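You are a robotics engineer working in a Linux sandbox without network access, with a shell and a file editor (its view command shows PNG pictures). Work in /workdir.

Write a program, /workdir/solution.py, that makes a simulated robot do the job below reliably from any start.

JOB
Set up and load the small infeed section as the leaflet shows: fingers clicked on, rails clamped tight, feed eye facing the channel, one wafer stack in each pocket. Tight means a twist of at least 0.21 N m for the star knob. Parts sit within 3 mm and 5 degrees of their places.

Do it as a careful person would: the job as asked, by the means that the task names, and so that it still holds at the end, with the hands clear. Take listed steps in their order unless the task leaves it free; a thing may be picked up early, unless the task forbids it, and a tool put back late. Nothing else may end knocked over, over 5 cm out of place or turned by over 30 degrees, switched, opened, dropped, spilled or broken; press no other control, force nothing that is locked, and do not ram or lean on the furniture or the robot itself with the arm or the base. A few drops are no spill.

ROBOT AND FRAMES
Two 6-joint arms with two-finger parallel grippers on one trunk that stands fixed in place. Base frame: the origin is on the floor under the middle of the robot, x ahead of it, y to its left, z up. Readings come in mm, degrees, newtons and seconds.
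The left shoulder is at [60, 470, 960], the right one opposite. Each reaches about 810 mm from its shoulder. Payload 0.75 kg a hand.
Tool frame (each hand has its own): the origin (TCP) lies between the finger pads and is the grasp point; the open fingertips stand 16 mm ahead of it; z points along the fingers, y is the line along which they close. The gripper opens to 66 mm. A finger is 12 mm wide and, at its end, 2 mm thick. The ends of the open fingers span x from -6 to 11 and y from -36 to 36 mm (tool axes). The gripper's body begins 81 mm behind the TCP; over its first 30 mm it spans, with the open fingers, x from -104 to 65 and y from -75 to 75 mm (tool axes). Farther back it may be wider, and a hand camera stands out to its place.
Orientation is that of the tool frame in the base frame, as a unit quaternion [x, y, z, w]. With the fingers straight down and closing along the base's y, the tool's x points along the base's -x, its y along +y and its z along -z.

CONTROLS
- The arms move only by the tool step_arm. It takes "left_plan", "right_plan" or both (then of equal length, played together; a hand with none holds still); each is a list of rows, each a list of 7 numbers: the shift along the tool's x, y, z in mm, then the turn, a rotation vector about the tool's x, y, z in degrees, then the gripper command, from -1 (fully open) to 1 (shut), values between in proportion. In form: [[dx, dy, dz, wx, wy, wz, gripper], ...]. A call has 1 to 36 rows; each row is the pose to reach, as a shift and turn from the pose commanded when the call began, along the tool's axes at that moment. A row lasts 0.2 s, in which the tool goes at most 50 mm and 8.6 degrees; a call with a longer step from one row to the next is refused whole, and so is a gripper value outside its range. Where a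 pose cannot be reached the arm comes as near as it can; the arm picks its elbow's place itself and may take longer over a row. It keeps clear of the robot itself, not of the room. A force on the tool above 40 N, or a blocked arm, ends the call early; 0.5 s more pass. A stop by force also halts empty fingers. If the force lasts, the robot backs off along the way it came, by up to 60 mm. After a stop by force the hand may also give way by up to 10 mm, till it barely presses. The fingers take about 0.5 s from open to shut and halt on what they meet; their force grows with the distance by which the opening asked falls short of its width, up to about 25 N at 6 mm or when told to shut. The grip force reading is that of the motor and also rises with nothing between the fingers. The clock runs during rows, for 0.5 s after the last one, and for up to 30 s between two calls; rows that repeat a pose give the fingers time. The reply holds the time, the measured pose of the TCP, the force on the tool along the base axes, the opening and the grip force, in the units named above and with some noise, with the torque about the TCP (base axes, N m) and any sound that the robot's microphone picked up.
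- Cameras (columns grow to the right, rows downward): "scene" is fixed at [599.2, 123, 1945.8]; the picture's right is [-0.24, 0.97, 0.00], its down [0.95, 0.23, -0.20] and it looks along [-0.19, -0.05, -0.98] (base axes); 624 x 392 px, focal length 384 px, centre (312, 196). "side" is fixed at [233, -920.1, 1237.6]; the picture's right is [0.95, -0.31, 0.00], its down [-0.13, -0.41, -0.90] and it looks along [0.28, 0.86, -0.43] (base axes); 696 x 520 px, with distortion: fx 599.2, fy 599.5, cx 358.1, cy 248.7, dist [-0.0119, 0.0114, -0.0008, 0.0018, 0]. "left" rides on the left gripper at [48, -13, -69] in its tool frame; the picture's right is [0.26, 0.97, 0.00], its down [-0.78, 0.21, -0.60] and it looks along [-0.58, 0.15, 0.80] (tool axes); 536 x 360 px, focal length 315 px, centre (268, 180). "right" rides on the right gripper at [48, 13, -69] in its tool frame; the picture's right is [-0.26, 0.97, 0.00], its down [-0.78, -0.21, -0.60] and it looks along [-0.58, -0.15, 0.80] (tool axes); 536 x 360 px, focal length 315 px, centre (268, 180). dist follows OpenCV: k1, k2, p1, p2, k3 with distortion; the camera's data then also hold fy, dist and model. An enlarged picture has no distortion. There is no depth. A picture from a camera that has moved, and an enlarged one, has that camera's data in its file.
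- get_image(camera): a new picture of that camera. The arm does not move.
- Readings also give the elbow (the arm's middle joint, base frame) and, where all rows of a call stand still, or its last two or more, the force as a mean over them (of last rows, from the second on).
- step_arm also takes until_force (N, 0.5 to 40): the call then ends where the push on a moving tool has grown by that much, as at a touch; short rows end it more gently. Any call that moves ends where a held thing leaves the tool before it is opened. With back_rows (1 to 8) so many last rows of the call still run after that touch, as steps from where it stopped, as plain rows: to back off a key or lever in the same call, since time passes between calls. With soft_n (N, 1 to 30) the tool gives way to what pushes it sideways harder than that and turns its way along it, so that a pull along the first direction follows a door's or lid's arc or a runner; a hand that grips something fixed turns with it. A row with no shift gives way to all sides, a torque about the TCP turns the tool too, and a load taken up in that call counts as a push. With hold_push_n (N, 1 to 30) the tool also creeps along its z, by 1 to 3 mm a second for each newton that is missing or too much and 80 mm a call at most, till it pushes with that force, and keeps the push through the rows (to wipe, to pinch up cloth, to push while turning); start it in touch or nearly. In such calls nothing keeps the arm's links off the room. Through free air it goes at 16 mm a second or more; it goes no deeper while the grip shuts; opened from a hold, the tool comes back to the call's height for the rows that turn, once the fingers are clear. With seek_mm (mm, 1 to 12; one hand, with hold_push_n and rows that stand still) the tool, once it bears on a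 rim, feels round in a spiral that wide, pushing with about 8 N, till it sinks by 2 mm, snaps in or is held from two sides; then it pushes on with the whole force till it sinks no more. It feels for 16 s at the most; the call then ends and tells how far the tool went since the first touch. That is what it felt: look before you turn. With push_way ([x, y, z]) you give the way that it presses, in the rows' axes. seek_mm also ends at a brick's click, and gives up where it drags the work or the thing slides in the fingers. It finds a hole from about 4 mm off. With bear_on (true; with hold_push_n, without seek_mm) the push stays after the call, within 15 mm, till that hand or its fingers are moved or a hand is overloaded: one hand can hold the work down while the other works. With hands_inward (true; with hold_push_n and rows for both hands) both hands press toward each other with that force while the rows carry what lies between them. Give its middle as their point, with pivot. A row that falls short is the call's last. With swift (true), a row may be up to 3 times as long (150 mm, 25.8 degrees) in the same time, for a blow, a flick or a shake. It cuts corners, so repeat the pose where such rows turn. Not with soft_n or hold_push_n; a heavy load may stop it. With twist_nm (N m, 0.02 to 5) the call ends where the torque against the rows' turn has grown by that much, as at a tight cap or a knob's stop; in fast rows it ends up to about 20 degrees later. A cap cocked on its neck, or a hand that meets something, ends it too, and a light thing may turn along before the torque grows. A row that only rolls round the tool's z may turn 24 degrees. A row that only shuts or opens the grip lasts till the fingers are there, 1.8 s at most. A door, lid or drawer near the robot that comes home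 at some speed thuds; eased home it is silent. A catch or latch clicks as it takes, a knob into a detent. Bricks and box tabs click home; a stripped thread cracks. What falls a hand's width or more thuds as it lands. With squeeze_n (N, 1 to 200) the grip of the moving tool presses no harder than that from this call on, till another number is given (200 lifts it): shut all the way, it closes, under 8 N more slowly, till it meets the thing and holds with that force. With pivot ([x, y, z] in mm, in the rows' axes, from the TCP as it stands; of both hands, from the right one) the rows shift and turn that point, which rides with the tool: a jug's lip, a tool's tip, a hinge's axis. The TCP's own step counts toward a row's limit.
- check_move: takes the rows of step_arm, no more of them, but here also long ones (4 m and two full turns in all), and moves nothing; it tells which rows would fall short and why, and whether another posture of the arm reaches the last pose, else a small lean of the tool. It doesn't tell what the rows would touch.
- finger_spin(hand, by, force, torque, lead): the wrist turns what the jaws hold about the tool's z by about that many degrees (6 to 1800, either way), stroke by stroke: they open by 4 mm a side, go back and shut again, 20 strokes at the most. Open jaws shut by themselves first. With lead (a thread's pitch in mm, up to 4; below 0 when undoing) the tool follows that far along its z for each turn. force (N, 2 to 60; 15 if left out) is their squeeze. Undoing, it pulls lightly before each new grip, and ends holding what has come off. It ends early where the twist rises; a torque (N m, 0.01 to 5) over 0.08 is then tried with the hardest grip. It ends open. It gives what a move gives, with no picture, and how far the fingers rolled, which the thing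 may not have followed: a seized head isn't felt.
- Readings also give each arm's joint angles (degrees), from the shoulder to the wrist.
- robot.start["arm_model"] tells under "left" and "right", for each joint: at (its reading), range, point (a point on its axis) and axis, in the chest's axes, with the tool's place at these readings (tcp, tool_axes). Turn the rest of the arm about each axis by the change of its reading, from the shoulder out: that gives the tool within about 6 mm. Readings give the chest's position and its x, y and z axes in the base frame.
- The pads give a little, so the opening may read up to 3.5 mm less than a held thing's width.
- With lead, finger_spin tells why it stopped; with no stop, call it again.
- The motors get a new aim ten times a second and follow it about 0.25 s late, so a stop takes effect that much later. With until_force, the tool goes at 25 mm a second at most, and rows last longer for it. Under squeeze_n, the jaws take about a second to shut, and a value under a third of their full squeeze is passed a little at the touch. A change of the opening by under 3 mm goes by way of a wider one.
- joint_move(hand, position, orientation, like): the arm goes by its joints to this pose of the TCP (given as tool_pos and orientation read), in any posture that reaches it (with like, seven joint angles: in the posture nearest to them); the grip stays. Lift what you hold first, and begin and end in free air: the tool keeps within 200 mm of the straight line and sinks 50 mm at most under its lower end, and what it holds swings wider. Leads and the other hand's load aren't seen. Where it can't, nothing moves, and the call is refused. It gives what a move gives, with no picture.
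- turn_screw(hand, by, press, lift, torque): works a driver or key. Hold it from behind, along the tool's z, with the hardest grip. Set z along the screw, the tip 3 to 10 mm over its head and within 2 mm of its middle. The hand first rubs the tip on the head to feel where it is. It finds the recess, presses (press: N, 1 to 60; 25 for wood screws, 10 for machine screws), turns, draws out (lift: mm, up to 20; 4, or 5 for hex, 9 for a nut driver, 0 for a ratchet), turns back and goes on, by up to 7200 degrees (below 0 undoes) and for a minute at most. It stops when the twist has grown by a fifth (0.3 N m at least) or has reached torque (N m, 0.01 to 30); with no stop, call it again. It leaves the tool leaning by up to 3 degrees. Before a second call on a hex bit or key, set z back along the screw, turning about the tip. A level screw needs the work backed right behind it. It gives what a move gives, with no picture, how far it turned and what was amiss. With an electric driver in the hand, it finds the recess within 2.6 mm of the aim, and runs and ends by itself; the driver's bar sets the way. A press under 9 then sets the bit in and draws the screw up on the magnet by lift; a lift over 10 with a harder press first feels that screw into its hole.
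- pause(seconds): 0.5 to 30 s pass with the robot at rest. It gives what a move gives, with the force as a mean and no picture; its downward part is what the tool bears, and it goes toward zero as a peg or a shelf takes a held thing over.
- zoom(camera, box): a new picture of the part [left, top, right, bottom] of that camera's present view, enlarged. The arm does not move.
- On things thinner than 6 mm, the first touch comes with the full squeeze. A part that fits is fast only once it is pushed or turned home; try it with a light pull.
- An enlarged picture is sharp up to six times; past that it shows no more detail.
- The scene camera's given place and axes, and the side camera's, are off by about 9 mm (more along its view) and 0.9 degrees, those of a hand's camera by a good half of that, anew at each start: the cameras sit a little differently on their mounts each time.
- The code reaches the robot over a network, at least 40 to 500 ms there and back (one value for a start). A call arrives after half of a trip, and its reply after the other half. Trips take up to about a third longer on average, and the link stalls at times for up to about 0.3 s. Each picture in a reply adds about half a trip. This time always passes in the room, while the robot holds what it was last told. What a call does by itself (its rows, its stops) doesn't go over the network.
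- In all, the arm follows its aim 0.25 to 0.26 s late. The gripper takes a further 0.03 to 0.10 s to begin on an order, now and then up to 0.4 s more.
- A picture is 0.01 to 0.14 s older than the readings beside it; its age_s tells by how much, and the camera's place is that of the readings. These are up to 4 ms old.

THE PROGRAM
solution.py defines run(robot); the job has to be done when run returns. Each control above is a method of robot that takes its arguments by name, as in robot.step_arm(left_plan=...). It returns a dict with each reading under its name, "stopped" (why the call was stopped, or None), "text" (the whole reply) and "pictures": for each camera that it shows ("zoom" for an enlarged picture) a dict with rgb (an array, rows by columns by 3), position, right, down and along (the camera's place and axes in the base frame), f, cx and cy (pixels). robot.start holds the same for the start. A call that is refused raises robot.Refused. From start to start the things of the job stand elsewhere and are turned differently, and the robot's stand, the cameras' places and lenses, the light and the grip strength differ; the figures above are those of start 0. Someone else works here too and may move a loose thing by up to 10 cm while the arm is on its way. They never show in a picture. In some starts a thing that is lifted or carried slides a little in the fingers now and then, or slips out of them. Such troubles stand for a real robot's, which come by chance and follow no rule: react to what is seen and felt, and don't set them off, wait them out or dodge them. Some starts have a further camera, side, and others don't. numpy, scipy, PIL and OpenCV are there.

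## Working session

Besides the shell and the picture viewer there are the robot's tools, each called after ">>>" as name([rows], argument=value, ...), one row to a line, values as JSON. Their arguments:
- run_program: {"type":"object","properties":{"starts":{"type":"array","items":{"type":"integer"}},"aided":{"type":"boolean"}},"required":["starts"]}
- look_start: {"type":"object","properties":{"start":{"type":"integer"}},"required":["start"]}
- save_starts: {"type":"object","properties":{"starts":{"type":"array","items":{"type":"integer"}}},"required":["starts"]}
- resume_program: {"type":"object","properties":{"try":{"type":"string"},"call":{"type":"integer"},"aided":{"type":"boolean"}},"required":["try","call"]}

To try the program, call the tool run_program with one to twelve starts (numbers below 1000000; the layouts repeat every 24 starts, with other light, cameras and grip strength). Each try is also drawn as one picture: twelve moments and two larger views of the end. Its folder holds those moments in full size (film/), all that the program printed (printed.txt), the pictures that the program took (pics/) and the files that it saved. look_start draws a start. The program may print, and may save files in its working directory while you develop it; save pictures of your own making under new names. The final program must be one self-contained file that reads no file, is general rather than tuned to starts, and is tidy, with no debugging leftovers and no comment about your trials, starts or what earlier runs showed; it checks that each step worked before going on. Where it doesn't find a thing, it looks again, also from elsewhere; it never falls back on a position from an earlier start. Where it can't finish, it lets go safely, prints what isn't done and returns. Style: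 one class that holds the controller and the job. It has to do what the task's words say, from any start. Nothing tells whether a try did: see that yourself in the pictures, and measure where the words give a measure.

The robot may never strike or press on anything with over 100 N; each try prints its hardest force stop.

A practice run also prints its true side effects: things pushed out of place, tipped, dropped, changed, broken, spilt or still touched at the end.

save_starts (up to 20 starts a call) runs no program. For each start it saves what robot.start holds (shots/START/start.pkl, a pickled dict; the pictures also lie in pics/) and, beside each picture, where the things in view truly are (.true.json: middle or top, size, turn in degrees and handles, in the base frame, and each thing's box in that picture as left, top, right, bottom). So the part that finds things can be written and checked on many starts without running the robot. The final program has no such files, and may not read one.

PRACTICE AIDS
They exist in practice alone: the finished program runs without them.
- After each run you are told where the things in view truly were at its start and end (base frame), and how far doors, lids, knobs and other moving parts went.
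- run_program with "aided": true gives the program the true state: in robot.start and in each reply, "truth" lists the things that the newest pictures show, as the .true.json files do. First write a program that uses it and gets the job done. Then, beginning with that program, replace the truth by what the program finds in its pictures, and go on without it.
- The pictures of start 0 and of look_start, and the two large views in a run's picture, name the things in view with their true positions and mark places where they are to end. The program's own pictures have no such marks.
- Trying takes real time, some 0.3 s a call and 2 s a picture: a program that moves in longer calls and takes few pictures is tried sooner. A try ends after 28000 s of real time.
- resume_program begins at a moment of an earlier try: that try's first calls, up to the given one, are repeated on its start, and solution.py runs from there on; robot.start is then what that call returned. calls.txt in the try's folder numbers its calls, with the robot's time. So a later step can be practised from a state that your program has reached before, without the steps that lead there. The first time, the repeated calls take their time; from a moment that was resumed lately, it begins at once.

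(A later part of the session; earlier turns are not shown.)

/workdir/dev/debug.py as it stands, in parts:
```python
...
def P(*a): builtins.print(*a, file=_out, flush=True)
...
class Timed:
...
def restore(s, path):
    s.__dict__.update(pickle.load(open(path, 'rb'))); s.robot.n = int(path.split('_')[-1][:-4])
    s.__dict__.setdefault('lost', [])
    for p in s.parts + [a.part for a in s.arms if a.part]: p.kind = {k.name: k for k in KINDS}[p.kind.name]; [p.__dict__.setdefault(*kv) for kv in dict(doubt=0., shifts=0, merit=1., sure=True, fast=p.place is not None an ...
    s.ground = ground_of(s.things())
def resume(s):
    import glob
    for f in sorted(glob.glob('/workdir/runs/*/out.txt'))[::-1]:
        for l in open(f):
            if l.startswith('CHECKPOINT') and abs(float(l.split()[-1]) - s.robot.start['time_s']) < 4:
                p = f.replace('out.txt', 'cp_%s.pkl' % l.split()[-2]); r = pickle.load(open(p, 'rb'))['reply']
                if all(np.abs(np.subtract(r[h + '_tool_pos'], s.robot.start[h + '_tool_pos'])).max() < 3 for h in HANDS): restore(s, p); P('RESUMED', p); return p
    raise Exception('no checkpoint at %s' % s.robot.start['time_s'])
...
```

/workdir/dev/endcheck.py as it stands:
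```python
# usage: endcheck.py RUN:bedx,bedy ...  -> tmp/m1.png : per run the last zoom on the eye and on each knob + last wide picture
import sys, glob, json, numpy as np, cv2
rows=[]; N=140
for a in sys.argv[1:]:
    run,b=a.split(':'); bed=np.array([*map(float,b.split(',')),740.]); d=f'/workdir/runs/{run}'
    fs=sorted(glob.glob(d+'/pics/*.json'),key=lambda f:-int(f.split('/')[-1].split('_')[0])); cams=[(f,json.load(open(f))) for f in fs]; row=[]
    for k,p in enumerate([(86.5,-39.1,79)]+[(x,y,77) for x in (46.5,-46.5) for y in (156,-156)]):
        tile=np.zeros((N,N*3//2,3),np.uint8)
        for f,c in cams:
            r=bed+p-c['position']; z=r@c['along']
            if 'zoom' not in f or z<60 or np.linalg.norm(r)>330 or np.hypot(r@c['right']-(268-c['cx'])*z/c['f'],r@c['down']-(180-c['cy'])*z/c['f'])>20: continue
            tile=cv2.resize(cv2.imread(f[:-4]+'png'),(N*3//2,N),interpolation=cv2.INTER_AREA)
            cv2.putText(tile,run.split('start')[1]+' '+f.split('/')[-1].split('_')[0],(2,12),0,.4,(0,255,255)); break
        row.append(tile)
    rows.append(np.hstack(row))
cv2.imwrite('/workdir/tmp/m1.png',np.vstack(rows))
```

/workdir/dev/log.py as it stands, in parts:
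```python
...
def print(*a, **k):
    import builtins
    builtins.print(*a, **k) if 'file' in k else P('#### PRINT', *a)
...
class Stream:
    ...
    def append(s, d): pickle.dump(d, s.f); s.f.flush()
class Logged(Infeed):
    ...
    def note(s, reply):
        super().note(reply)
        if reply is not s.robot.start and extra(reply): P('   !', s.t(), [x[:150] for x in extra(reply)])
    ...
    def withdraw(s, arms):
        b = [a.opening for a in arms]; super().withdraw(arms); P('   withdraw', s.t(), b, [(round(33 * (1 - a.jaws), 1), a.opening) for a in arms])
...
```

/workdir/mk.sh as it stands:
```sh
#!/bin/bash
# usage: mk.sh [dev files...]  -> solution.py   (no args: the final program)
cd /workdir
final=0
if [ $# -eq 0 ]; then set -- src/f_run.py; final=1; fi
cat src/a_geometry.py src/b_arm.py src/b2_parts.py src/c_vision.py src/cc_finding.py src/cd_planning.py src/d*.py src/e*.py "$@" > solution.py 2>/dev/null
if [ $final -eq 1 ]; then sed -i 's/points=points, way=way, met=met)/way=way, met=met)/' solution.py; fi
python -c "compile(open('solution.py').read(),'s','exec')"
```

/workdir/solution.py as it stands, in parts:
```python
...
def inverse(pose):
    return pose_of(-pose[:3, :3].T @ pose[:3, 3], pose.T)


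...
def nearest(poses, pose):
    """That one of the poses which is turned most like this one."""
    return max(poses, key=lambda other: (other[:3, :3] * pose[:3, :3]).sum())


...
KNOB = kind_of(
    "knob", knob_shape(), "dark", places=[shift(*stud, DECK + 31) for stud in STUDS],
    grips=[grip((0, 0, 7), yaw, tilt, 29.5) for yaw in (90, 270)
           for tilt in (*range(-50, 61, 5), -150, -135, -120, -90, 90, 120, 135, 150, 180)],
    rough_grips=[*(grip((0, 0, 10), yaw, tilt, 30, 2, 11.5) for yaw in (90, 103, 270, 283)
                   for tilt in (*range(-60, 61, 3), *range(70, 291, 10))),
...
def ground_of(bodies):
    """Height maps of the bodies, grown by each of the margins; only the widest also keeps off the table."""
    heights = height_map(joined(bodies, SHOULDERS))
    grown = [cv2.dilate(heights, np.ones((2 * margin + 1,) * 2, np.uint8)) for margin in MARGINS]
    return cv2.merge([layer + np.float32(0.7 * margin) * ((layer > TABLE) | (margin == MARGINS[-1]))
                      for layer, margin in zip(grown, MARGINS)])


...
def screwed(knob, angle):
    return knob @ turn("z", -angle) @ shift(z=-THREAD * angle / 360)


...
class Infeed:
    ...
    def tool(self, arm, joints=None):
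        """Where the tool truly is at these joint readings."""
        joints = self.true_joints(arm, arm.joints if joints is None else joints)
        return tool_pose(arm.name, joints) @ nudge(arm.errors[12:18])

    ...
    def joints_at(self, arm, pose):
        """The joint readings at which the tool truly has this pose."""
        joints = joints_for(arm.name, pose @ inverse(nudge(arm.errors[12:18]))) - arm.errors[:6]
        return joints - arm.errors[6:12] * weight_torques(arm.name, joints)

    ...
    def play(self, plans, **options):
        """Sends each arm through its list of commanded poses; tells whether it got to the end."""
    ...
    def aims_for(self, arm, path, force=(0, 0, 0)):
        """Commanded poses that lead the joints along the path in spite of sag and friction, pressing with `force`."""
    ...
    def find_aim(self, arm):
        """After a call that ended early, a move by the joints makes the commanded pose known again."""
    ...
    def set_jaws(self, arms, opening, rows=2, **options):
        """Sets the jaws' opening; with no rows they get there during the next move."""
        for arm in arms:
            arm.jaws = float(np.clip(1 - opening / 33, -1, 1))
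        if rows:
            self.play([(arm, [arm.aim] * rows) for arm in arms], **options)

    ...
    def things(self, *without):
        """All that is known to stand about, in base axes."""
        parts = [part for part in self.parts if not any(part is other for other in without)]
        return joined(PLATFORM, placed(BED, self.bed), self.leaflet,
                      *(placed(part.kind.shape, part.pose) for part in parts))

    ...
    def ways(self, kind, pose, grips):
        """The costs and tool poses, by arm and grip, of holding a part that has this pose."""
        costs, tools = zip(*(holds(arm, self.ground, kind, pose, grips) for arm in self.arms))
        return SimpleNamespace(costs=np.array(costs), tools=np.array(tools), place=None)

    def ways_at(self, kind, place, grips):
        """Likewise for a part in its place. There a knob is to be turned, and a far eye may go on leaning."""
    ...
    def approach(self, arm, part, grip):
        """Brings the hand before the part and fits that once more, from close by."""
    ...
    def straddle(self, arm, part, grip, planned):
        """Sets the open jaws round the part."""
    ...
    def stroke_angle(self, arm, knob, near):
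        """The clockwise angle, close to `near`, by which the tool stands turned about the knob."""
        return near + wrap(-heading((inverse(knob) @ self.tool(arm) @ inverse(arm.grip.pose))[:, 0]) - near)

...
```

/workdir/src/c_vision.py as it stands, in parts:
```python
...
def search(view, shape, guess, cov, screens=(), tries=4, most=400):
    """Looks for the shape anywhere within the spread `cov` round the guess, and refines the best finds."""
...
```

>>> run_program(starts=[37,40,41,42,43,47,101,120])

```text
start 37: the program ran to its end; ended at 2564 s after 1130 calls; force stops 0; side effects: none; picture: runs/047_start37/film.png
truly, at the start (base frame, mm): short guide rail middle [340.0, 35.0, 749.0], turned -89.0 degrees; short guide rail middle [409.0, 3.0, 749.0], turned -92.0 degrees; small wafer stack middle [444.0, -520.0, 764.0], turned 83.0 degrees; small wafer stack middle [363.0, -452.0, 764.0], turned 51.0 degrees; small wafer stack middle [530.0, -428.0, 764.0], turned 22.0 degrees; small wafer stack middle [713.0, -429.0, 764.0], turned -120.0 degrees; small wafer stack middle [600.0, -345.0, 764.0], turned 95.0 degrees; small wafer stack middle [453.0, -345.0, 764.0], turned -18.0 degrees; pusher finger middle [641.0, 403.0, 764.0], turned 173.0 degrees; pusher finger middle [498.0, 387.0, 764.0], turned 146.0 degrees; pusher finger middle [592.0, 487.0, 764.0], turned -12.0 degrees; pusher finger middle [410.0, 399.0, 764.0], turned -152.0 degrees; pusher finger middle [467.0, 127.0, 764.0], turned 97.0 degrees; pusher finger middle [374.0, 341.0, 764.0], turned -46.0 degrees; pusher finger middle [724.0, 167.0, 764.0], turned 10.0 degrees; star knob middle [426.0, 330.0, 753.0], turned -167.0 degrees
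truly, at the end (base frame, mm): short guide rail middle [602.0, -20.0, 795.0], turned -90.0 degrees; short guide rail middle [508.0, -20.0, 795.0], turned -90.0 degrees; small wafer stack middle [555.0, 20.0, 809.0], turned 90.0 degrees; small wafer stack middle [555.0, -137.0, 808.0], turned -90.0 degrees; small wafer stack middle [555.0, 97.0, 809.0], turned -90.0 degrees; small wafer stack middle [555.0, -215.0, 808.0], turned -90.0 degrees; small wafer stack middle [555.0, -60.0, 808.0], turned 90.0 degrees; small wafer stack middle [555.0, 174.0, 808.0], turned 90.0 degrees; pusher finger middle [555.0, -98.0, 795.0], turned 90.0 degrees; pusher finger middle [555.0, 58.0, 795.0], turned -90.0 degrees; pusher finger middle [555.0, -176.0, 795.0], turned -89.0 degrees; pusher finger middle [555.0, 136.0, 795.0], turned -90.0 degrees; pusher finger middle [555.0, -254.0, 795.0], turned 90.0 degrees; pusher finger middle [555.0, -20.0, 795.0], turned -90.0 degrees; pusher finger middle [555.0, 214.0, 795.0], turned -90.0 degrees; star knob middle [509.0, 135.0, 817.0], turned -60.0 degrees
The infeed section is set up and loaded.

start 40: the program ran to its end; ended at 2367 s after 1094 calls; force stops 0; side effects: none; picture: runs/047_start40/film.png
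truly, at the start (base frame, mm): short guide rail middle [338.0, -91.0, 749.0], turned -92.0 degrees; short guide rail middle [411.0, -17.0, 749.0], turned -89.0 degrees; small wafer stack middle [314.0, -464.0, 764.0], turned 30.0 degrees; small wafer stack middle [414.0, -494.0, 764.0], turned -49.0 degrees; small wafer stack middle [654.0, -411.0, 764.0], turned -55.0 degrees; small wafer stack middle [404.0, -396.0, 764.0], turned 12.0 degrees; small wafer stack middle [547.0, -383.0, 764.0], turned 48.0 degrees; small wafer stack middle [515.0, -528.0, 764.0], turned -66.0 degrees; pusher finger middle [466.0, -36.0, 764.0], turned -44.0 degrees; pusher finger middle [405.0, 497.0, 764.0], turned 30.0 degrees; pusher finger middle [335.0, 313.0, 764.0], turned -22.0 degrees; pusher finger middle [672.0, 107.0, 764.0], turned 135.0 degrees; pusher finger middle [357.0, 215.0, 764.0], turned 86.0 degrees; pusher finger middle [391.0, 288.0, 764.0], turned 15.0 degrees; pusher finger middle [702.0, 251.0, 764.0], turned -70.0 degrees; star knob middle [503.0, 350.0, 753.0], turned -104.0 degrees
truly, at the end (base frame, mm): short guide rail middle [509.0, -21.0, 795.0], turned -90.0 degrees; short guide rail middle [601.0, -19.0, 795.0], turned -90.0 degrees; small wafer stack middle [555.0, 20.0, 809.0], turned 90.0 degrees; small wafer stack middle [555.0, -137.0, 809.0], turned -91.0 degrees; small wafer stack middle [555.0, -215.0, 809.0], turned -90.0 degrees; small wafer stack middle [555.0, 97.0, 809.0], turned 90.0 degrees; small wafer stack middle [555.0, 175.0, 809.0], turned -90.0 degrees; small wafer stack middle [555.0, -60.0, 808.0], turned -90.0 degrees; pusher finger middle [555.0, 214.0, 795.0], turned -90.0 degrees; pusher finger middle [555.0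, -98.0, 795.0], turned 90.0 degrees; pusher finger middle [555.0, -20.0, 795.0], turned 90.0 degrees; pusher finger middle [555.0, -254.0, 795.0], turned 90.0 degrees; pusher finger middle [555.0, 58.0, 795.0], turned -90.0 degrees; pusher finger middle [555.0, -176.0, 795.0], turned -89.0 degrees; pusher finger middle [555.0, 136.0, 795.0], turned -90.0 degrees; star knob middle [601.0, -176.0, 817.0], turned -161.0 degrees
The infeed section is set up and loaded.

start 41: the program ran to its end; ended at 2490 s after 1036 calls; force stops 0; side effects: none; picture: runs/047_start41/film.png
truly, at the start (base frame, mm): short guide rail middle [273.0, -62.0, 749.0], turned -93.0 degrees; short guide rail middle [378.0, 13.0, 749.0], turned -87.0 degrees; small wafer stack middle [489.0, -415.0, 764.0], turned -18.0 degrees; small wafer stack middle [306.0, -444.0, 764.0], turned 92.0 degrees; small wafer stack middle [471.0, -587.0, 764.0], turned -138.0 degrees; small wafer stack middle [378.0, -602.0, 764.0], turned -132.0 degrees; small wafer stack middle [390.0, -466.0, 764.0], turned 91.0 degrees; small wafer stack middle [592.0, -421.0, 764.0], turned -57.0 degrees; pusher finger middle [289.0, 308.0, 764.0], turned -50.0 degrees; pusher finger middle [280.0, 405.0, 764.0], turned -71.0 degrees; pusher finger middle [354.0, 355.0, 764.0], turned -17.0 degrees; pusher finger middle [515.0, 279.0, 764.0], turned -135.0 degrees; pusher finger middle [265.0, 228.0, 764.0], turned 91.0 degrees; pusher finger middle [587.0, 308.0, 764.0], turned -161.0 degrees; pusher finger middle [368.0, 416.0, 764.0], turned -98.0 degrees; star knob middle [431.0, 313.0, 753.0], turned 127.0 degrees
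truly, at the end (base frame, mm): short guide rail middle [551.0, -70.0, 795.0], turned -90.0 degrees; short guide rail middle [459.0, -70.0, 795.0], turned -90.0 degrees; small wafer stack middle [505.0, 124.0, 808.0], turned 90.0 degrees; small wafer stack middle [505.0, -109.0, 808.0], turned 90.0 degrees; small wafer stack middle [505.0, -266.0, 809.0], turned -90.0 degrees; small wafer stack middle [505.0, 47.0, 808.0], turned -90.0 degrees; small wafer stack middle [505.0, -31.0, 809.0], turned -90.0 degrees; small wafer stack middle [505.0, -188.0, 809.0], turned -90.0 degrees; pusher finger middle [505.0, -70.0, 795.0], turned 90.0 degrees; pusher finger middle [505.0, 8.0, 795.0], turned 90.0 degrees; pusher finger middle [505.0, -148.0, 795.0], turned -90.0 degrees; pusher finger middle [505.0, 86.0, 795.0], turned -91.0 degrees; pusher finger middle [505.0, -304.0, 795.0], turned 91.0 degrees; pusher finger middle [505.0, -226.0, 795.0], turned 90.0 degrees; pusher finger middle [505.0, 164.0, 795.0], turned -90.0 degrees; star knob middle [458.0, 86.0, 817.0], turned 137.0 degrees
The infeed section is set up and loaded.

start 42: the program ran to its end; ended at 2474 s after 1108 calls; force stops 0; side effects: none; picture: runs/047_start42/film.png
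truly, at the start (base frame, mm): short guide rail middle [291.0, -110.0, 749.0], turned -92.0 degrees; short guide rail middle [359.0, -74.0, 749.0], turned -90.0 degrees; small wafer stack middle [295.0, -411.0, 764.0], turned 4.0 degrees; small wafer stack middle [314.0, -559.0, 764.0], turned 35.0 degrees; small wafer stack middle [470.0, -367.0, 764.0], turned -147.0 degrees; small wafer stack middle [488.0, -448.0, 764.0], turned 180.0 degrees; small wafer stack middle [666.0, -356.0, 764.0], turned 176.0 degrees; small wafer stack middle [503.0, -571.0, 764.0], turned 7.0 degrees; pusher finger middle [389.0, 418.0, 764.0], turned -176.0 degrees; pusher finger middle [295.0, 424.0, 764.0], turned 163.0 degrees; pusher finger middle [435.0, 358.0, 764.0], turned -167.0 degrees; pusher finger middle [474.0, 292.0, 764.0], turned -58.0 degrees; pusher finger middle [737.0, 267.0, 764.0], turned 125.0 degrees; pusher finger middle [267.0, 309.0, 764.0], turned 8.0 degrees; pusher finger middle [532.0, 335.0, 764.0], turned 36.0 degrees; star knob middle [616.0, 294.0, 753.0], turned -61.0 degrees
truly, at the end (base frame, mm): short guide rail middle [552.0, -71.0, 795.0], turned -90.0 degrees; short guide rail middle [458.0, -69.0, 795.0], turned -90.0 degrees; small wafer stack middle [505.0, -30.0, 809.0], turned 90.0 degrees; small wafer stack middle [505.0, -108.0, 809.0], turned 90.0 degrees; small wafer stack middle [505.0, -265.0, 809.0], turned -90.0 degrees; small wafer stack middle [505.0, -187.0, 808.0], turned 90.0 degrees; small wafer stack middle [505.0, 124.0, 808.0], turned -90.0 degrees; small wafer stack middle [505.0, 48.0, 808.0], turned 90.0 degrees; pusher finger middle [505.0, -70.0, 795.0], turned -90.0 degrees; pusher finger middle [505.0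, -148.0, 795.0], turned -90.0 degrees; pusher finger middle [505.0, -226.0, 795.0], turned -90.0 degrees; pusher finger middle [505.0, -304.0, 795.0], turned -90.0 degrees; pusher finger middle [505.0, 164.0, 795.0], turned -91.0 degrees; pusher finger middle [505.0, 8.0, 795.0], turned 90.0 degrees; pusher finger middle [505.0, 86.0, 795.0], turned 90.0 degrees; star knob middle [552.0, 86.0, 817.0], turned -43.0 degrees
Trying again: the eye is no longer where it was
The infeed section is set up and loaded.

start 43: the program ran to its end; ended at 2308 s after 1086 calls; force stops 0; side effects: none; picture: runs/047_start43/film.png
truly, at the start (base frame, mm): short guide rail middle [291.0, -55.0, 749.0], turned -87.0 degrees; short guide rail middle [373.0, -89.0, 749.0], turned -88.0 degrees; small wafer stack middle [552.0, -492.0, 764.0], turned 170.0 degrees; small wafer stack middle [335.0, -550.0, 764.0], turned -114.0 degrees; small wafer stack middle [423.0, -430.0, 764.0], turned -169.0 degrees; small wafer stack middle [299.0, -419.0, 764.0], turned 163.0 degrees; small wafer stack middle [418.0, -513.0, 764.0], turned -71.0 degrees; small wafer stack middle [610.0, -166.0, 764.0], turned 167.0 degrees; pusher finger middle [434.0, 204.0, 764.0], turned -25.0 degrees; pusher finger middle [669.0, 354.0, 764.0], turned 10.0 degrees; pusher finger middle [694.0, 289.0, 764.0], turned 154.0 degrees; pusher finger middle [390.0, 346.0, 764.0], turned -170.0 degrees; pusher finger middle [504.0, 207.0, 764.0], turned 111.0 degrees; pusher finger middle [341.0, 262.0, 764.0], turned -64.0 degrees; pusher finger middle [716.0, 404.0, 764.0], turned -168.0 degrees; star knob middle [373.0, 409.0, 753.0], turned 70.0 degrees
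truly, at the end (base frame, mm): short guide rail middle [458.0, -69.0, 795.0], turned -90.0 degrees; short guide rail middle [552.0, -71.0, 795.0], turned -90.0 degrees; small wafer stack middle [505.0, 48.0, 809.0], turned -89.0 degrees; small wafer stack middle [505.0, -30.0, 808.0], turned -90.0 degrees; small wafer stack middle [505.0, -187.0, 809.0], turned -90.0 degrees; small wafer stack middle [505.0, -108.0, 808.0], turned 90.0 degrees; small wafer stack middle [505.0, 126.0, 808.0], turned 90.0 degrees; small wafer stack middle [505.0, -266.0, 808.0], turned 90.0 degrees; pusher finger middle [505.0, 164.0, 795.0], turned 90.0 degrees; pusher finger middle [505.0, -148.0, 795.0], turned -89.0 degrees; pusher finger middle [505.0, 8.0, 795.0], turned 90.0 degrees; pusher finger middle [505.0, 86.0, 795.0], turned -90.0 degrees; pusher finger middle [505.0, -304.0, 795.0], turned 90.0 degrees; pusher finger middle [505.0, -70.0, 795.0], turned -90.0 degrees; pusher finger middle [505.0, -226.0, 795.0], turned 91.0 degrees; star knob middle [552.0, -225.0, 817.0], turned 90.0 degrees
Trying again: the stack is no longer where it was
The infeed section is set up and loaded.

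start 47: the program ran to its end; ended at 2428 s after 1186 calls; force stops 0; side effects: none; picture: runs/047_start47/film.png
truly, at the start (base frame, mm): short guide rail middle [333.0, 180.0, 749.0], turned 86.0 degrees; short guide rail middle [421.0, 264.0, 749.0], turned 92.0 degrees; small wafer stack middle [372.0, -174.0, 764.0], turned -60.0 degrees; small wafer stack middle [328.0, -307.0, 764.0], turned -147.0 degrees; small wafer stack middle [508.0, -327.0, 764.0], turned -176.0 degrees; small wafer stack middle [653.0, -222.0, 764.0], turned -103.0 degrees; small wafer stack middle [550.0, -231.0, 764.0], turned 114.0 degrees; small wafer stack middle [511.0, -126.0, 764.0], turned 92.0 degrees; pusher finger middle [341.0, 588.0, 764.0], turned 138.0 degrees; pusher finger middle [378.0, 633.0, 764.0], turned 79.0 degrees; pusher finger middle [434.0, 549.0, 764.0], turned 131.0 degrees; pusher finger middle [421.0, 605.0, 764.0], turned -75.0 degrees; pusher finger middle [668.0, 271.0, 764.0], turned -143.0 degrees; pusher finger middle [579.0, 707.0, 764.0], turned -167.0 degrees; pusher finger middle [636.0, 553.0, 764.0], turned 74.0 degrees; star knob middle [509.0, 628.0, 753.0], turned 6.0 degrees
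truly, at the end (base frame, mm): short guide rail middle [508.0, 180.0, 795.0], turned 90.0 degrees; short guide rail middle [601.0, 180.0, 795.0], turned 90.0 degrees; small wafer stack middle [555.0, 298.0, 809.0], turned 90.0 degrees; small wafer stack middle [555.0, 219.0, 808.0], turned 90.0 degrees; small wafer stack middle [555.0, 141.0, 808.0], turned -90.0 degrees; small wafer stack middle [555.0, -16.0, 808.0], turned -90.0 degrees; small wafer stack middle [555.0, 62.0, 809.0], turned -90.0 degrees; small wafer stack middle [555.0, 374.0, 808.0], turned 90.0 degrees; pusher finger middle [555.0, 258.0, 795.0], turned 90.0 degrees; pusher finger middle [555.0, 336.0, 795.0], turned 90.0 degrees; pusher finger middle [555.0, 102.0, 795.0], turned 89.0 degrees; pusher finger middle [555.0, 24.0, 795.0], turned 90.0 degrees; pusher finger middle [555.0, 414.0, 795.0], turned -90.0 degrees; pusher finger middle [555.0, 180.0, 795.0], turned 91.0 degrees; pusher finger middle [555.0, -54.0, 795.0], turned -89.0 degrees; star knob middle [602.0, 24.0, 817.0], turned 19.0 degrees
Trying again: the knob does not go into its place
The infeed section is set up and loaded.

start 101: the program ran to its end; ended at 2734 s after 1278 calls; force stops 0; side effects: none; picture: runs/047_start101/film.png
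truly, at the start (base frame, mm): short guide rail middle [384.0, 113.0, 749.0], turned -94.0 degrees; short guide rail middle [459.0, 26.0, 749.0], turned -90.0 degrees; small wafer stack middle [642.0, -403.0, 764.0], turned -106.0 degrees; small wafer stack middle [434.0, -325.0, 764.0], turned 44.0 degrees; small wafer stack middle [567.0, -387.0, 764.0], turned 101.0 degrees; small wafer stack middle [449.0, -433.0, 764.0], turned -36.0 degrees; small wafer stack middle [661.0, -283.0, 764.0], turned 5.0 degrees; small wafer stack middle [525.0, -306.0, 764.0], turned 22.0 degrees; pusher finger middle [463.0, 351.0, 764.0], turned -135.0 degrees; pusher finger middle [588.0, 348.0, 764.0], turned -114.0 degrees; pusher finger middle [522.0, 311.0, 764.0], turned 49.0 degrees; pusher finger middle [419.0, 410.0, 764.0], turned 26.0 degrees; pusher finger middle [495.0, 401.0, 764.0], turned 97.0 degrees; pusher finger middle [745.0, 331.0, 764.0], turned 59.0 degrees; pusher finger middle [517.0, 165.0, 764.0], turned 135.0 degrees; star knob middle [639.0, 397.0, 753.0], turned -117.0 degrees
truly, at the end (base frame, mm): short guide rail middle [652.0, 30.0, 795.0], turned -90.0 degrees; short guide rail middle [559.0, 30.0, 795.0], turned -90.0 degrees; small wafer stack middle [605.0, -165.0, 808.0], turned -90.0 degrees; small wafer stack middle [605.0, -10.0, 809.0], turned -90.0 degrees; small wafer stack middle [605.0, 70.0, 809.0], turned -90.0 degrees; small wafer stack middle [605.0, -88.0, 809.0], turned -90.0 degrees; small wafer stack middle [605.0, 225.0, 809.0], turned 90.0 degrees; small wafer stack middle [605.0, 147.0, 808.0], turned 90.0 degrees; pusher finger middle [605.0, -48.0, 795.0], turned 90.0 degrees; pusher finger middle [605.0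, -126.0, 795.0], turned 91.0 degrees; pusher finger middle [605.0, 186.0, 795.0], turned 90.0 degrees; pusher finger middle [605.0, 30.0, 795.0], turned 91.0 degrees; pusher finger middle [605.0, 108.0, 795.0], turned -90.0 degrees; pusher finger middle [605.0, -204.0, 795.0], turned -90.0 degrees; pusher finger middle [605.0, 264.0, 795.0], turned 90.0 degrees; star knob middle [652.0, 185.0, 817.0], turned -64.0 degrees
Trying again: the knob is no longer where it was
The infeed section is set up and loaded.

start 120: the program ran to its end; ended at 2791 s after 1308 calls; force stops 0; side effects: none; picture: runs/047_start120/film.png
truly, at the start (base frame, mm): short guide rail middle [377.0, -34.0, 749.0], turned -94.0 degrees; short guide rail middle [459.0, 10.0, 749.0], turned -90.0 degrees; small wafer stack middle [578.0, -315.0, 764.0], turned -43.0 degrees; small wafer stack middle [478.0, -369.0, 764.0], turned 111.0 degrees; small wafer stack middle [448.0, -478.0, 764.0], turned -47.0 degrees; small wafer stack middle [405.0, -347.0, 764.0], turned -89.0 degrees; small wafer stack middle [774.0, -312.0, 764.0], turned -152.0 degrees; small wafer stack middle [673.0, -373.0, 764.0], turned -14.0 degrees; pusher finger middle [655.0, 353.0, 764.0], turned -80.0 degrees; pusher finger middle [517.0, 495.0, 764.0], turned 12.0 degrees; pusher finger middle [747.0, 413.0, 764.0], turned 25.0 degrees; pusher finger middle [694.0, 295.0, 764.0], turned 61.0 degrees; pusher finger middle [378.0, 474.0, 764.0], turned -145.0 degrees; pusher finger middle [387.0, 337.0, 764.0], turned 129.0 degrees; pusher finger middle [520.0, 16.0, 764.0], turned 68.0 degrees; star knob middle [373.0, 389.0, 753.0], turned 138.0 degrees
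truly, at the end (base frame, mm): short guide rail middle [559.0, 29.0, 795.0], turned -90.0 degrees; short guide rail middle [651.0, 30.0, 795.0], turned -90.0 degrees; small wafer stack middle [605.0, -8.0, 809.0], turned 90.0 degrees; small wafer stack middle [605.0, 69.0, 808.0], turned -90.0 degrees; small wafer stack middle [605.0, -88.0, 808.0], turned -90.0 degrees; small wafer stack middle [605.0, -165.0, 808.0], turned -90.0 degrees; small wafer stack middle [605.0, 225.0, 808.0], turned -90.0 degrees; small wafer stack middle [605.0, 146.0, 809.0], turned 90.0 degrees; pusher finger middle [605.0, 108.0, 795.0], turned -91.0 degrees; pusher finger middle [605.0, 30.0, 795.0], turned -89.0 degrees; pusher finger middle [605.0, 186.0, 795.0], turned -91.0 degrees; pusher finger middle [605.0, 264.0, 795.0], turned 90.0 degrees; pusher finger middle [605.0, -126.0, 795.0], turned -90.0 degrees; pusher finger middle [605.0, -48.0, 795.0], turned -90.0 degrees; pusher finger middle [605.0, -204.0, 795.0], turned -90.0 degrees; star knob middle [652.0, -126.0, 817.0], turned 1.0 degrees
The infeed section is set up and loaded.
```

```bash
cd /workdir; sed -i 's/>20: continue/>(32 if k==0 else 20): continue/' dev/endcheck.py; python dev/endcheck.py 047_start37:555,-20 047_start40:555,-20 047_start41:505,-70 047_start42:505,-70 047_start43:505,-70 047_start47:555,180 047_start101:605,30 047_start120:605,30
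```

```text
(no output)
```

View /workdir/tmp/m1.png

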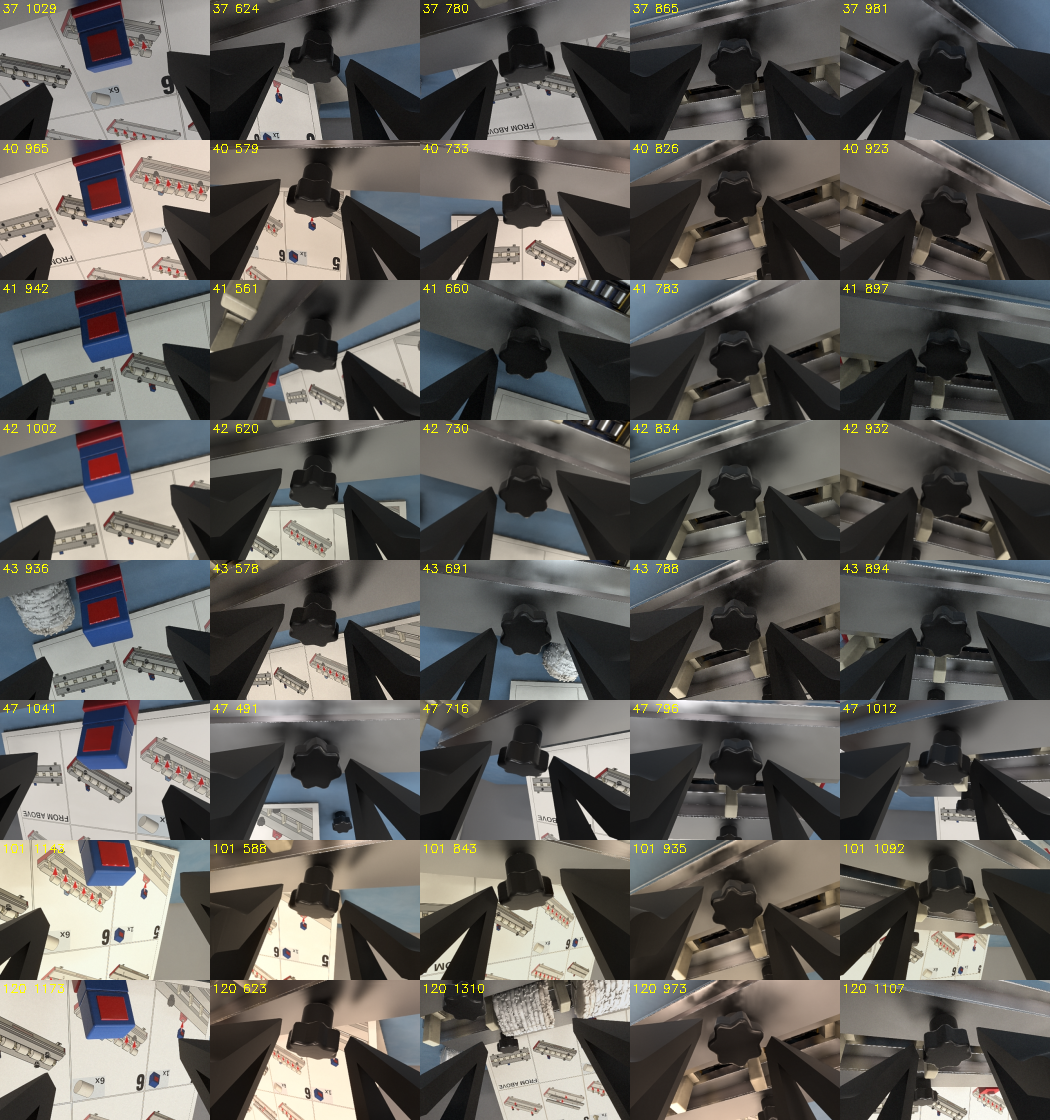

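```bash
cd /workdir && cat > dev/t52.py <<'E'
import glob, json, numpy as np, cv2
rows=[]
for run in ('047_start101','047_start120'):
    d=f'runs/{run}'; p=np.array([605+86.5,30-39.1,740+68]); row=[]
    for f in sorted(glob.glob(d+'/pics/*.json'),key=lambda f:-int(f.split('/')[-1].split('_')[0]))[:40]:
        c=json.load(open(f)); r=p-c['position']; z=r@c['along']
        if 'zoom' in f or z<40: continue
        u,v=c['f']*(r@c['right'])/z+c['cx'],c['f']*(r@c['down'])/z+c['cy']; h=c['f']*55/z
        if 10<u<526 and 10<v<350: row.append(cv2.putText(cv2.resize(cv2.getRectSubPix(cv2.imread(f[:-4]+'png'),(int(2*h),)*2,(u,v)),(220,220),interpolation=cv2.INTER_CUBIC),f.split('/')[-1][:-5],(2,12),0,.4,(0,255,255)))
    row=(row+[np.zeros((220,220,3),np.uint8)]*3)[:3]
    c=json.load(open(sorted(glob.glob(d+'/pics/*scene.json'))[0])); r=p-c['position']; z=r@c['along']; end=cv2.imread(sorted(glob.glob(d+'/film/*.png'))[-1])
    row.append(cv2.resize(cv2.getRectSubPix(end,(200,110),(c['f']*(r@c['right'])/z+c['cx'],c['f']*(r@c['down'])/z+c['cy'])),(400,220),interpolation=cv2.INTER_CUBIC)); rows.append(np.hstack(row))
cv2.imwrite('tmp/m1.png',np.vstack(rows))
E
python dev/t52.py; cat > dev/t53.py <<'E'
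import glob,re,pickle,numpy as np
out=[]
for d in sorted(glob.glob('runs/042_*')+glob.glob('runs/038_*')):
    L=open(d+'/out.txt').read().split('\n'); seq=[]; stop=''
    for l in L:
        if '!' in l and 'torque' in l: stop='T'
        m=re.search(r'swing \[.*?\] (-?\d+)\.\.(-?\d+) -> (-?\d+) pace ([\d.]+) z ([\d.]+).* (-?[\d.]+)$',l)
        if m: seq.append((int(m[3])-int(m[1]),float(m[4]),float(m[5]),float(m[6]),stop)); stop=''
        if 'withdraw' in l and len(seq)>5:
            hard=[s for s in seq if s[1]==3]; out.append((d[5:],sum(s[0] for s in seq),seq[-1][2],' '.join('%d%s(%.2f)'%(s[0],s[4],s[3]) for s in hard[-4:]))); seq=[]
t=np.array([o[1] for o in out]); print(len(t),np.percentile(t,[0,5,25,50,75,95,100]),np.percentile([o[2] for o in out],[0,5,50,95,100]))
for o in sorted(out,key=lambda o:o[1])[:12]: print(o)
E
python dev/t53.py; grep -m2 torque runs/042_start26/out.txt
```

```text
71 [ -73.    98.5 2166.  2190.  2203.5 2230.5 2260. ] [76.4  76.85 77.7  80.5  81.2 ]
('038_start5', -73, 80.3, '-1(-0.01) -1(-0.03) -1(-0.02) -2(0.00)')
('038_start5', -1, 79.8, '')
('038_start29', 84, 80.5, '12(-0.09) 16(0.01) 15(0.04) 16(-0.17)')
('038_start29', 90, 80.5, '13(0.06) 16(0.00) 14(-0.26) 16(0.01)')
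('038_start5', 107, 79.5, '8(0.03) 18(0.06) 20(0.02) 21(0.04)')
('038_start5', 118, 79.4, '18(0.17) 40(0.10) 15(0.00) 18(0.09)')
('038_start5', 160, 79.4, '')
('038_start5', 648, 80.3, '33T(0.28) 39(0.42)')
('038_start24', 816, 77.5, '40(0.17) 40(-0.25) 35T(0.33) 3T(0.37)')
('038_start29', 889, 80.7, '18(0.13) 37T(-0.05)')
('038_start24', 1040, 79.7, '46(-0.21) 76(-0.15) 18(0.09)')
('038_start29', 1233, 80.7, '')
   ! [473 1145] ['stopped in row 6 (left hand): the torque grew by the amount asked; the commanded pose is now the measured one']
   ! [480 1154] ['stopped in row 3 (left hand): the torque grew by the amount asked; the commanded pose is now the measured one']
```

View /workdir/tmp/m1.png

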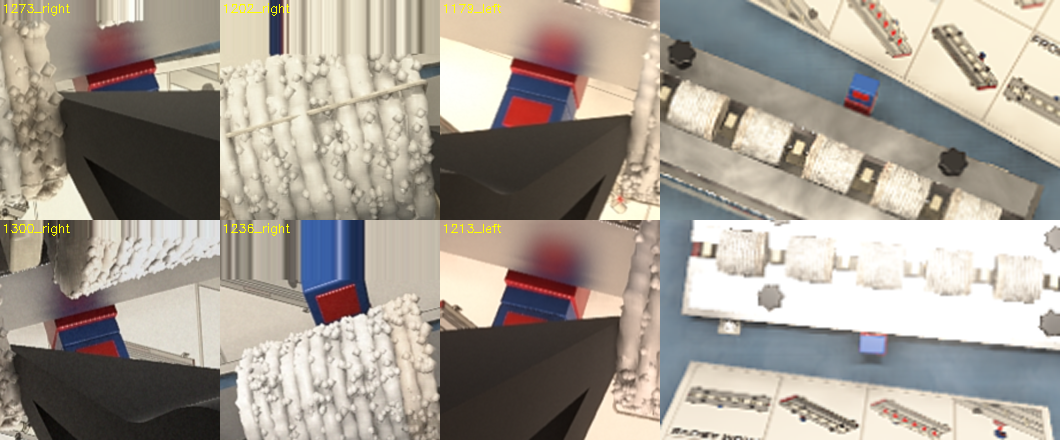

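```bash
cd /workdir && sed -i "s/+glob.glob('runs\/038_\*')//; s/\[:12\]: print(o)/: print(*o)/" dev/t53.py && python dev/t53.py
```

```text
32 [2155.   2163.55 2185.75 2192.5  2207.5  2242.55 2260.  ] [76.4   76.855 77.6   78.545 78.7  ]
042_start29 2155 77.8 40(0.07) 18(0.01) 7T(0.14) 18(0.34)
042_start48 2163 76.8 18(0.19) 29(0.69) 1T(0.31) 2T(0.25)
042_start96 2164 78.5 40(0.19) 18(-0.26) 9T(-0.13) 5T(-0.11)
042_start26 2166 77.6 40(0.05) 18(0.04) 13T(-0.03) 3T(0.05)
042_start33 2166 76.4 40(0.14) 18(0.12) 11T(-0.10) 5T(0.09)
042_start33 2180 77.0 40(0.14) 40(0.20) 4T(0.00) 3T(-0.03)
042_start53 2183 77.8 40(-0.09) 29(-0.12) 40(-0.28) 1T(-0.16)
042_start96 2185 76.9 30(0.19) 40(0.31) 1T(0.12) 1T(0.24)
042_start26 2186 77.6 40(0.08) 40(0.09) 9T(0.10) 4T(0.15)
042_start27 2186 77.9 40(0.13) 40(0.10) 4T(0.19) 6T(0.20)
042_start28 2187 77.6 40(0.00) 40(0.02) 8T(-0.02) 3T(-0.11)
042_start96 2188 77.5 40(0.04) 40(0.18) 6T(-0.03) 5T(0.07)
042_start26 2190 77.2 40(0.21) 40(0.18) 12T(-0.02) 2T(0.02)
042_start26 2190 77.6 40(0.02) 40(0.16) 10T(-0.04) 7T(-0.01)
042_start29 2192 77.2 40(0.07) 40(0.14) 15T(0.05) 4T(0.01)
042_start53 2192 78.4 40(-0.19) 18(-0.23) 40(0.39) 1T(0.54)
042_start27 2193 77.2 40(0.12) 18(-0.11) 40(0.20) 3T(0.06)
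042_start28 2193 77.4 40(0.09) 18(0.18) 40(0.18) 2T(0.13)
042_start53 2195 78.5 40(-0.13) 18(0.02) 40(0.47) 1T(0.02)
042_start48 2196 78.6 40(0.00) 18(0.05) 40(0.41) 2T(-0.02)
042_start33 2198 77.7 18(0.13) 40(0.23) 3T(0.06) 4T(0.01)
042_start27 2203 77.2 40(-0.02) 40(0.04) 13T(0.01) 18(0.36)
042_start53 2207 77.3 40(0.03) 40(0.00) 26T(0.03) 8T(0.01)
042_start96 2207 77.8 40(0.05) 40(0.05) 32T(-0.01) 2T(-0.01)
042_start27 2209 77.4 40(-0.01) 40(-0.03) 33T(0.09) 3T(0.01)
042_start28 2211 78.0 40(0.01) 40(0.03) 22T(0.02) 16T(0.00)
042_start29 2212 78.7 40(0.08) 40(0.26) 40(0.41) 0T(0.17)
042_start48 2217 78.0 40(0.07) 40(0.34) 40(0.34) 4T(0.33)
042_start48 2232 77.5 40(-0.04) 40(0.09) 16T(-0.01) 3T(-0.04)
042_start29 2234 78.5 40(-0.02) 40(0.03) 40(0.21) 18(0.18)
042_start28 2253 77.8 40(-0.05) 40(0.08) 20T(-0.01) 2T(-0.01)
042_start33 2260 77.7 40(-0.03) 40(0.48) 2T(0.01) 5T(-0.02)
```

```bash
cd /workdir; cat > dev/undo.py <<'E'

def run(robot):
    s = Logged(Timed(robot)); resume(s)
    for part in [p for p in s.parts if p.kind is KNOB]:
      try:
        s.ground = ground_of(s.things(part)); ways = s.ways_at(KNOB, part.place, KNOB.grips)
        hand, k = np.unravel_index((ways.costs + 3 * ways.tools[..., 2, 2]).argmin(), ways.costs.shape)
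        arm, grip, span = s.arms[hand], KNOB.grips[k], ways.angles[hand, k]; zero = ways.tools[hand, k] @ inverse(grip.pose)
        part.pose = nearest(part.pose @ np.array(KNOB.turns), screwed(zero, min(span - 10, span / 2 + 20)))
        s.approach(arm, part, grip); s.straddle(arm, part, grip, part.pose); knob = part.pose
        s.set_jaws([arm], 0, 3, squeeze_n=200); out = []
        for a in np.arange(-1.5, -45, -1.5):
            s.play([(arm, s.aims_for(arm, [s.joints_at(arm, screwed(knob, a) @ grip.pose)]) * 4)])
            T, F = (np.array(s.reply[arm.name + n]) for n in ('_torque', '_force'))
            out.append((s.stroke_angle(arm, knob, a), (T + np.cross((s.tool(arm) - knob)[:3, 3] / 1000, F))[2]))
        P('UNDO', part.place, 'span', span, 'turned %.0f' % part.turned, ' '.join('%.0f:%.2f' % (-a, -t) for a, t in out))
        s.withdraw([arm])
      except Exception: P(traceback.format_exc())
E
./mk.sh dev/debug.py dev/log.py dev/undo.py; for s in 29 26; do grep CHECKPOINT runs/042_start$s/out.txt | grep -v knob | head -1; done
```

```text
CHECKPOINT ['1 x eye not in place', '6 x stack not in place'] 982 2019.6
CHECKPOINT ['1 x eye not in place', '6 x stack not in place'] 788 1882.4
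```

>>> resume_program(try="042_start29", call=982, aided=true)

```text
start 29: the program crashed; ended at 2020 s after 0 calls; force stops 0; side effects: none; picture: runs/048_start29/film.png
truly, at the start (base frame, mm): short guide rail middle [384.0, 113.0, 749.0], turned -94.0 degrees; short guide rail middle [459.0, 26.0, 749.0], turned -90.0 degrees; small wafer stack middle [642.0, -403.0, 764.0], turned -106.0 degrees; small wafer stack middle [434.0, -325.0, 764.0], turned 44.0 degrees; small wafer stack middle [567.0, -387.0, 764.0], turned 101.0 degrees; small wafer stack middle [449.0, -433.0, 764.0], turned -36.0 degrees; small wafer stack middle [661.0, -283.0, 764.0], turned 5.0 degrees; small wafer stack middle [525.0, -306.0, 764.0], turned 22.0 degrees; pusher finger middle [463.0, 351.0, 764.0], turned -135.0 degrees; pusher finger middle [588.0, 348.0, 764.0], turned -114.0 degrees; pusher finger middle [522.0, 311.0, 764.0], turned 49.0 degrees; pusher finger middle [419.0, 410.0, 764.0], turned 26.0 degrees; pusher finger middle [495.0, 401.0, 764.0], turned 97.0 degrees; pusher finger middle [745.0, 331.0, 764.0], turned 59.0 degrees; pusher finger middle [517.0, 165.0, 764.0], turned 135.0 degrees; star knob middle [639.0, 397.0, 753.0], turned -117.0 degrees
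truly, at the end (base frame, mm): short guide rail middle [652.0, 30.0, 795.0], turned -90.0 degrees; short guide rail middle [558.0, 30.0, 795.0], turned -90.0 degrees; small wafer stack middle [642.0, -403.0, 764.0], turned -106.0 degrees; small wafer stack middle [434.0, -325.0, 764.0], turned 44.0 degrees; small wafer stack middle [567.0, -387.0, 764.0], turned 101.0 degrees; small wafer stack middle [449.0, -433.0, 764.0], turned -36.0 degrees; small wafer stack middle [661.0, -283.0, 764.0], turned 5.0 degrees; small wafer stack middle [525.0, -306.0, 764.0], turned 22.0 degrees; pusher finger middle [605.0, -48.0, 795.0], turned 90.0 degrees; pusher finger middle [605.0, -126.0, 795.0], turned 90.0 degrees; pusher finger middle [605.0, 186.0, 795.0], turned 90.0 degrees; pusher finger middle [605.0, 30.0, 795.0], turned 90.0 degrees; pusher finger middle [605.0, 108.0, 795.0], turned -90.0 degrees; pusher finger middle [605.0, -204.0, 795.0], turned -90.0 degrees; pusher finger middle [605.0, 264.0, 795.0], turned 90.0 degrees; star knob middle [651.0, 186.0, 817.0], turned -144.0 degrees
Traceback (most recent call last):
  File "solution.py", line 2204, in run
    s = Logged(Timed(robot)); resume(s)
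                              ~~~~~~^^^
  File "solution.py", line 2119, in resume
    p = f.replace('out.txt', 'cp_%s.pkl' % l.split()[-2]); r = pickle.load(open(p, 'rb'))['reply']
                                                                           ~~~~^^^^^^^^^
FileNotFoundError: [Errno 2] No such file or directory: '/workdir/runs/042_start29/cp_982.pkl'
```

```bash
cd /workdir; grep -A0 -E "UNDO|Error|RESUMED" runs/048_start29/out.txt
```

```text
(no output)
```

```bash
cd /workdir && ls runs/042_start29 runs/042_start26 | grep -v jpg
```

```text
runs/042_start26:
calls.txt
cp_101.pkl
cp_214.pkl
cp_319.pkl
cp_517.pkl
cp_730.pkl
cp_871.pkl
cp_994.pkl
data.pkl
film
film.png
out.txt
pics
printed.txt
solution.py
stream.pkl

runs/042_start29:
calls.txt
cp_1043.pkl
cp_1187.pkl
cp_212.pkl
cp_334.pkl
cp_520.pkl
cp_852.pkl
cp_93.pkl
data.pkl
film
film.png
out.txt
pics
printed.txt
solution.py
stream.pkl
```

```bash
cd /workdir && python - <<'E'
t=open('dev/undo.py').read()
t=t.replace("s = Logged(Timed(robot)); resume(s)\n","""s = Logged(Timed(robot)); reply = s.reply
    restore(s, '/workdir/runs/042_start29/cp_1043.pkl' if reply['time_s'] > 2000 else '/workdir/runs/042_start26/cp_871.pkl'); s.note(reply)
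    for a in s.arms: a.aim_known = False; a.resting = False; a.low = False; a.jaws = 1 - a.opening / 33; s.find_aim(a)
""")
open('dev/undo.py','w').write(t)
E
./mk.sh dev/debug.py dev/log.py dev/undo.py; sed -i 's/a.jaws = 1 - a.opening \/ 33;/a.jaws = max(-1, 1 - a.opening \/ 33);/' solution.py
```

```text
(no output)
```

>>> resume_program(try="042_start29", call=982, aided=true)

```text
start 29: the program ran to its end; ended at 2277 s after 160 calls; force stops 0; side effects: none; picture: runs/049_start29/film.png
truly, at the start (base frame, mm): short guide rail middle [384.0, 113.0, 749.0], turned -94.0 degrees; short guide rail middle [459.0, 26.0, 749.0], turned -90.0 degrees; small wafer stack middle [642.0, -403.0, 764.0], turned -106.0 degrees; small wafer stack middle [434.0, -325.0, 764.0], turned 44.0 degrees; small wafer stack middle [567.0, -387.0, 764.0], turned 101.0 degrees; small wafer stack middle [449.0, -433.0, 764.0], turned -36.0 degrees; small wafer stack middle [661.0, -283.0, 764.0], turned 5.0 degrees; small wafer stack middle [525.0, -306.0, 764.0], turned 22.0 degrees; pusher finger middle [463.0, 351.0, 764.0], turned -135.0 degrees; pusher finger middle [588.0, 348.0, 764.0], turned -114.0 degrees; pusher finger middle [522.0, 311.0, 764.0], turned 49.0 degrees; pusher finger middle [419.0, 410.0, 764.0], turned 26.0 degrees; pusher finger middle [495.0, 401.0, 764.0], turned 97.0 degrees; pusher finger middle [745.0, 331.0, 764.0], turned 59.0 degrees; pusher finger middle [517.0, 165.0, 764.0], turned 135.0 degrees; star knob middle [639.0, 397.0, 753.0], turned -117.0 degrees
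truly, at the end (base frame, mm): short guide rail middle [652.0, 30.0, 795.0], turned -90.0 degrees; short guide rail middle [558.0, 30.0, 795.0], turned -90.0 degrees; small wafer stack middle [642.0, -403.0, 764.0], turned -106.0 degrees; small wafer stack middle [434.0, -325.0, 764.0], turned 44.0 degrees; small wafer stack middle [567.0, -387.0, 764.0], turned 101.0 degrees; small wafer stack middle [449.0, -433.0, 764.0], turned -36.0 degrees; small wafer stack middle [661.0, -283.0, 764.0], turned 5.0 degrees; small wafer stack middle [525.0, -306.0, 764.0], turned 22.0 degrees; pusher finger middle [605.0, -48.0, 795.0], turned 90.0 degrees; pusher finger middle [605.0, -126.0, 795.0], turned 90.0 degrees; pusher finger middle [605.0, 186.0, 795.0], turned 90.0 degrees; pusher finger middle [605.0, 30.0, 795.0], turned 90.0 degrees; pusher finger middle [605.0, 108.0, 795.0], turned -90.0 degrees; pusher finger middle [605.0, -204.0, 795.0], turned -90.0 degrees; pusher finger middle [605.0, 264.0, 795.0], turned 90.0 degrees; star knob middle [651.0, 185.0, 818.0], turned -104.0 degrees
```

```bash
cd /workdir; grep -A0 -E "UNDO|Error|RESUMED" runs/049_start29/out.txt
```

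```text
UNDO 0 span 102.85714285714286 turned 2211 1:0.37 2:0.30 4:0.36 5:0.36 7:0.29 8:0.28 10:0.28 11:0.28 13:0.20 14:0.19 16:0.19 17:0.16 19:0.12 20:0.12 22:0.05 23:0.01 25:-0.00 27:0.06 28:0.00 29:0.01 31:0.06 33:0.06 34:0.14 36:0.12 37:0.01 39:0.15 40:0.12 41:0.17 43:0.15
--
UNDO 1 span 51.42857142857143 turned 2174 1:0.41 2:0.40 3:0.51 5:0.45 6:0.49 8:0.37 9:0.35 11:0.26 13:0.27 14:0.23 15:0.20 17:0.09 19:0.11 21:0.09 22:0.10 24:0.01 25:0.09 26:0.11 28:0.09 29:0.14 31:0.14 32:0.07 34:0.06 36:0.15 37:0.18 38:0.17 40:0.17 41:0.23 43:0.24
--
UNDO 2 span 308.57142857142856 turned 2189 0:0.25 2:0.35 3:0.27 5:0.34 6:0.25 8:0.28 10:0.21 11:0.14 13:0.15 14:0.11 16:0.15 18:0.10 19:0.04 21:0.08 22:0.08 24:0.06 25:0.09 27:0.06 28:0.05 30:0.02 31:0.08 33:0.03 34:0.05 36:0.06 37:0.06 38:0.05 40:0.06 42:0.07 43:0.03
--
UNDO 3 span 128.57142857142858 turned 2228 1:0.19 2:0.31 3:0.48 5:0.46 6:0.46 8:0.50 9:0.41 11:0.38 12:0.44 14:0.35 15:0.28 18:0.28 18:0.22 20:0.20 22:0.06 23:0.19 25:0.13 26:0.03 28:0.13 30:0.07 31:-0.01 33:0.06 35:0.08 36:0.08 37:0.00 38:0.08 40:-0.02 41:0.09 43:-0.01
```

```bash
cd /workdir && sed -i 's/for a in np.arange(-1.5, -45, -1.5):/for a in np.r_[np.arange(-1.5, -35, -2), np.arange(-33, 3, 2)]:/' solution.py && grep -c "np.r_\[np.arange(-1.5" solution.py
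```

```text
1
```

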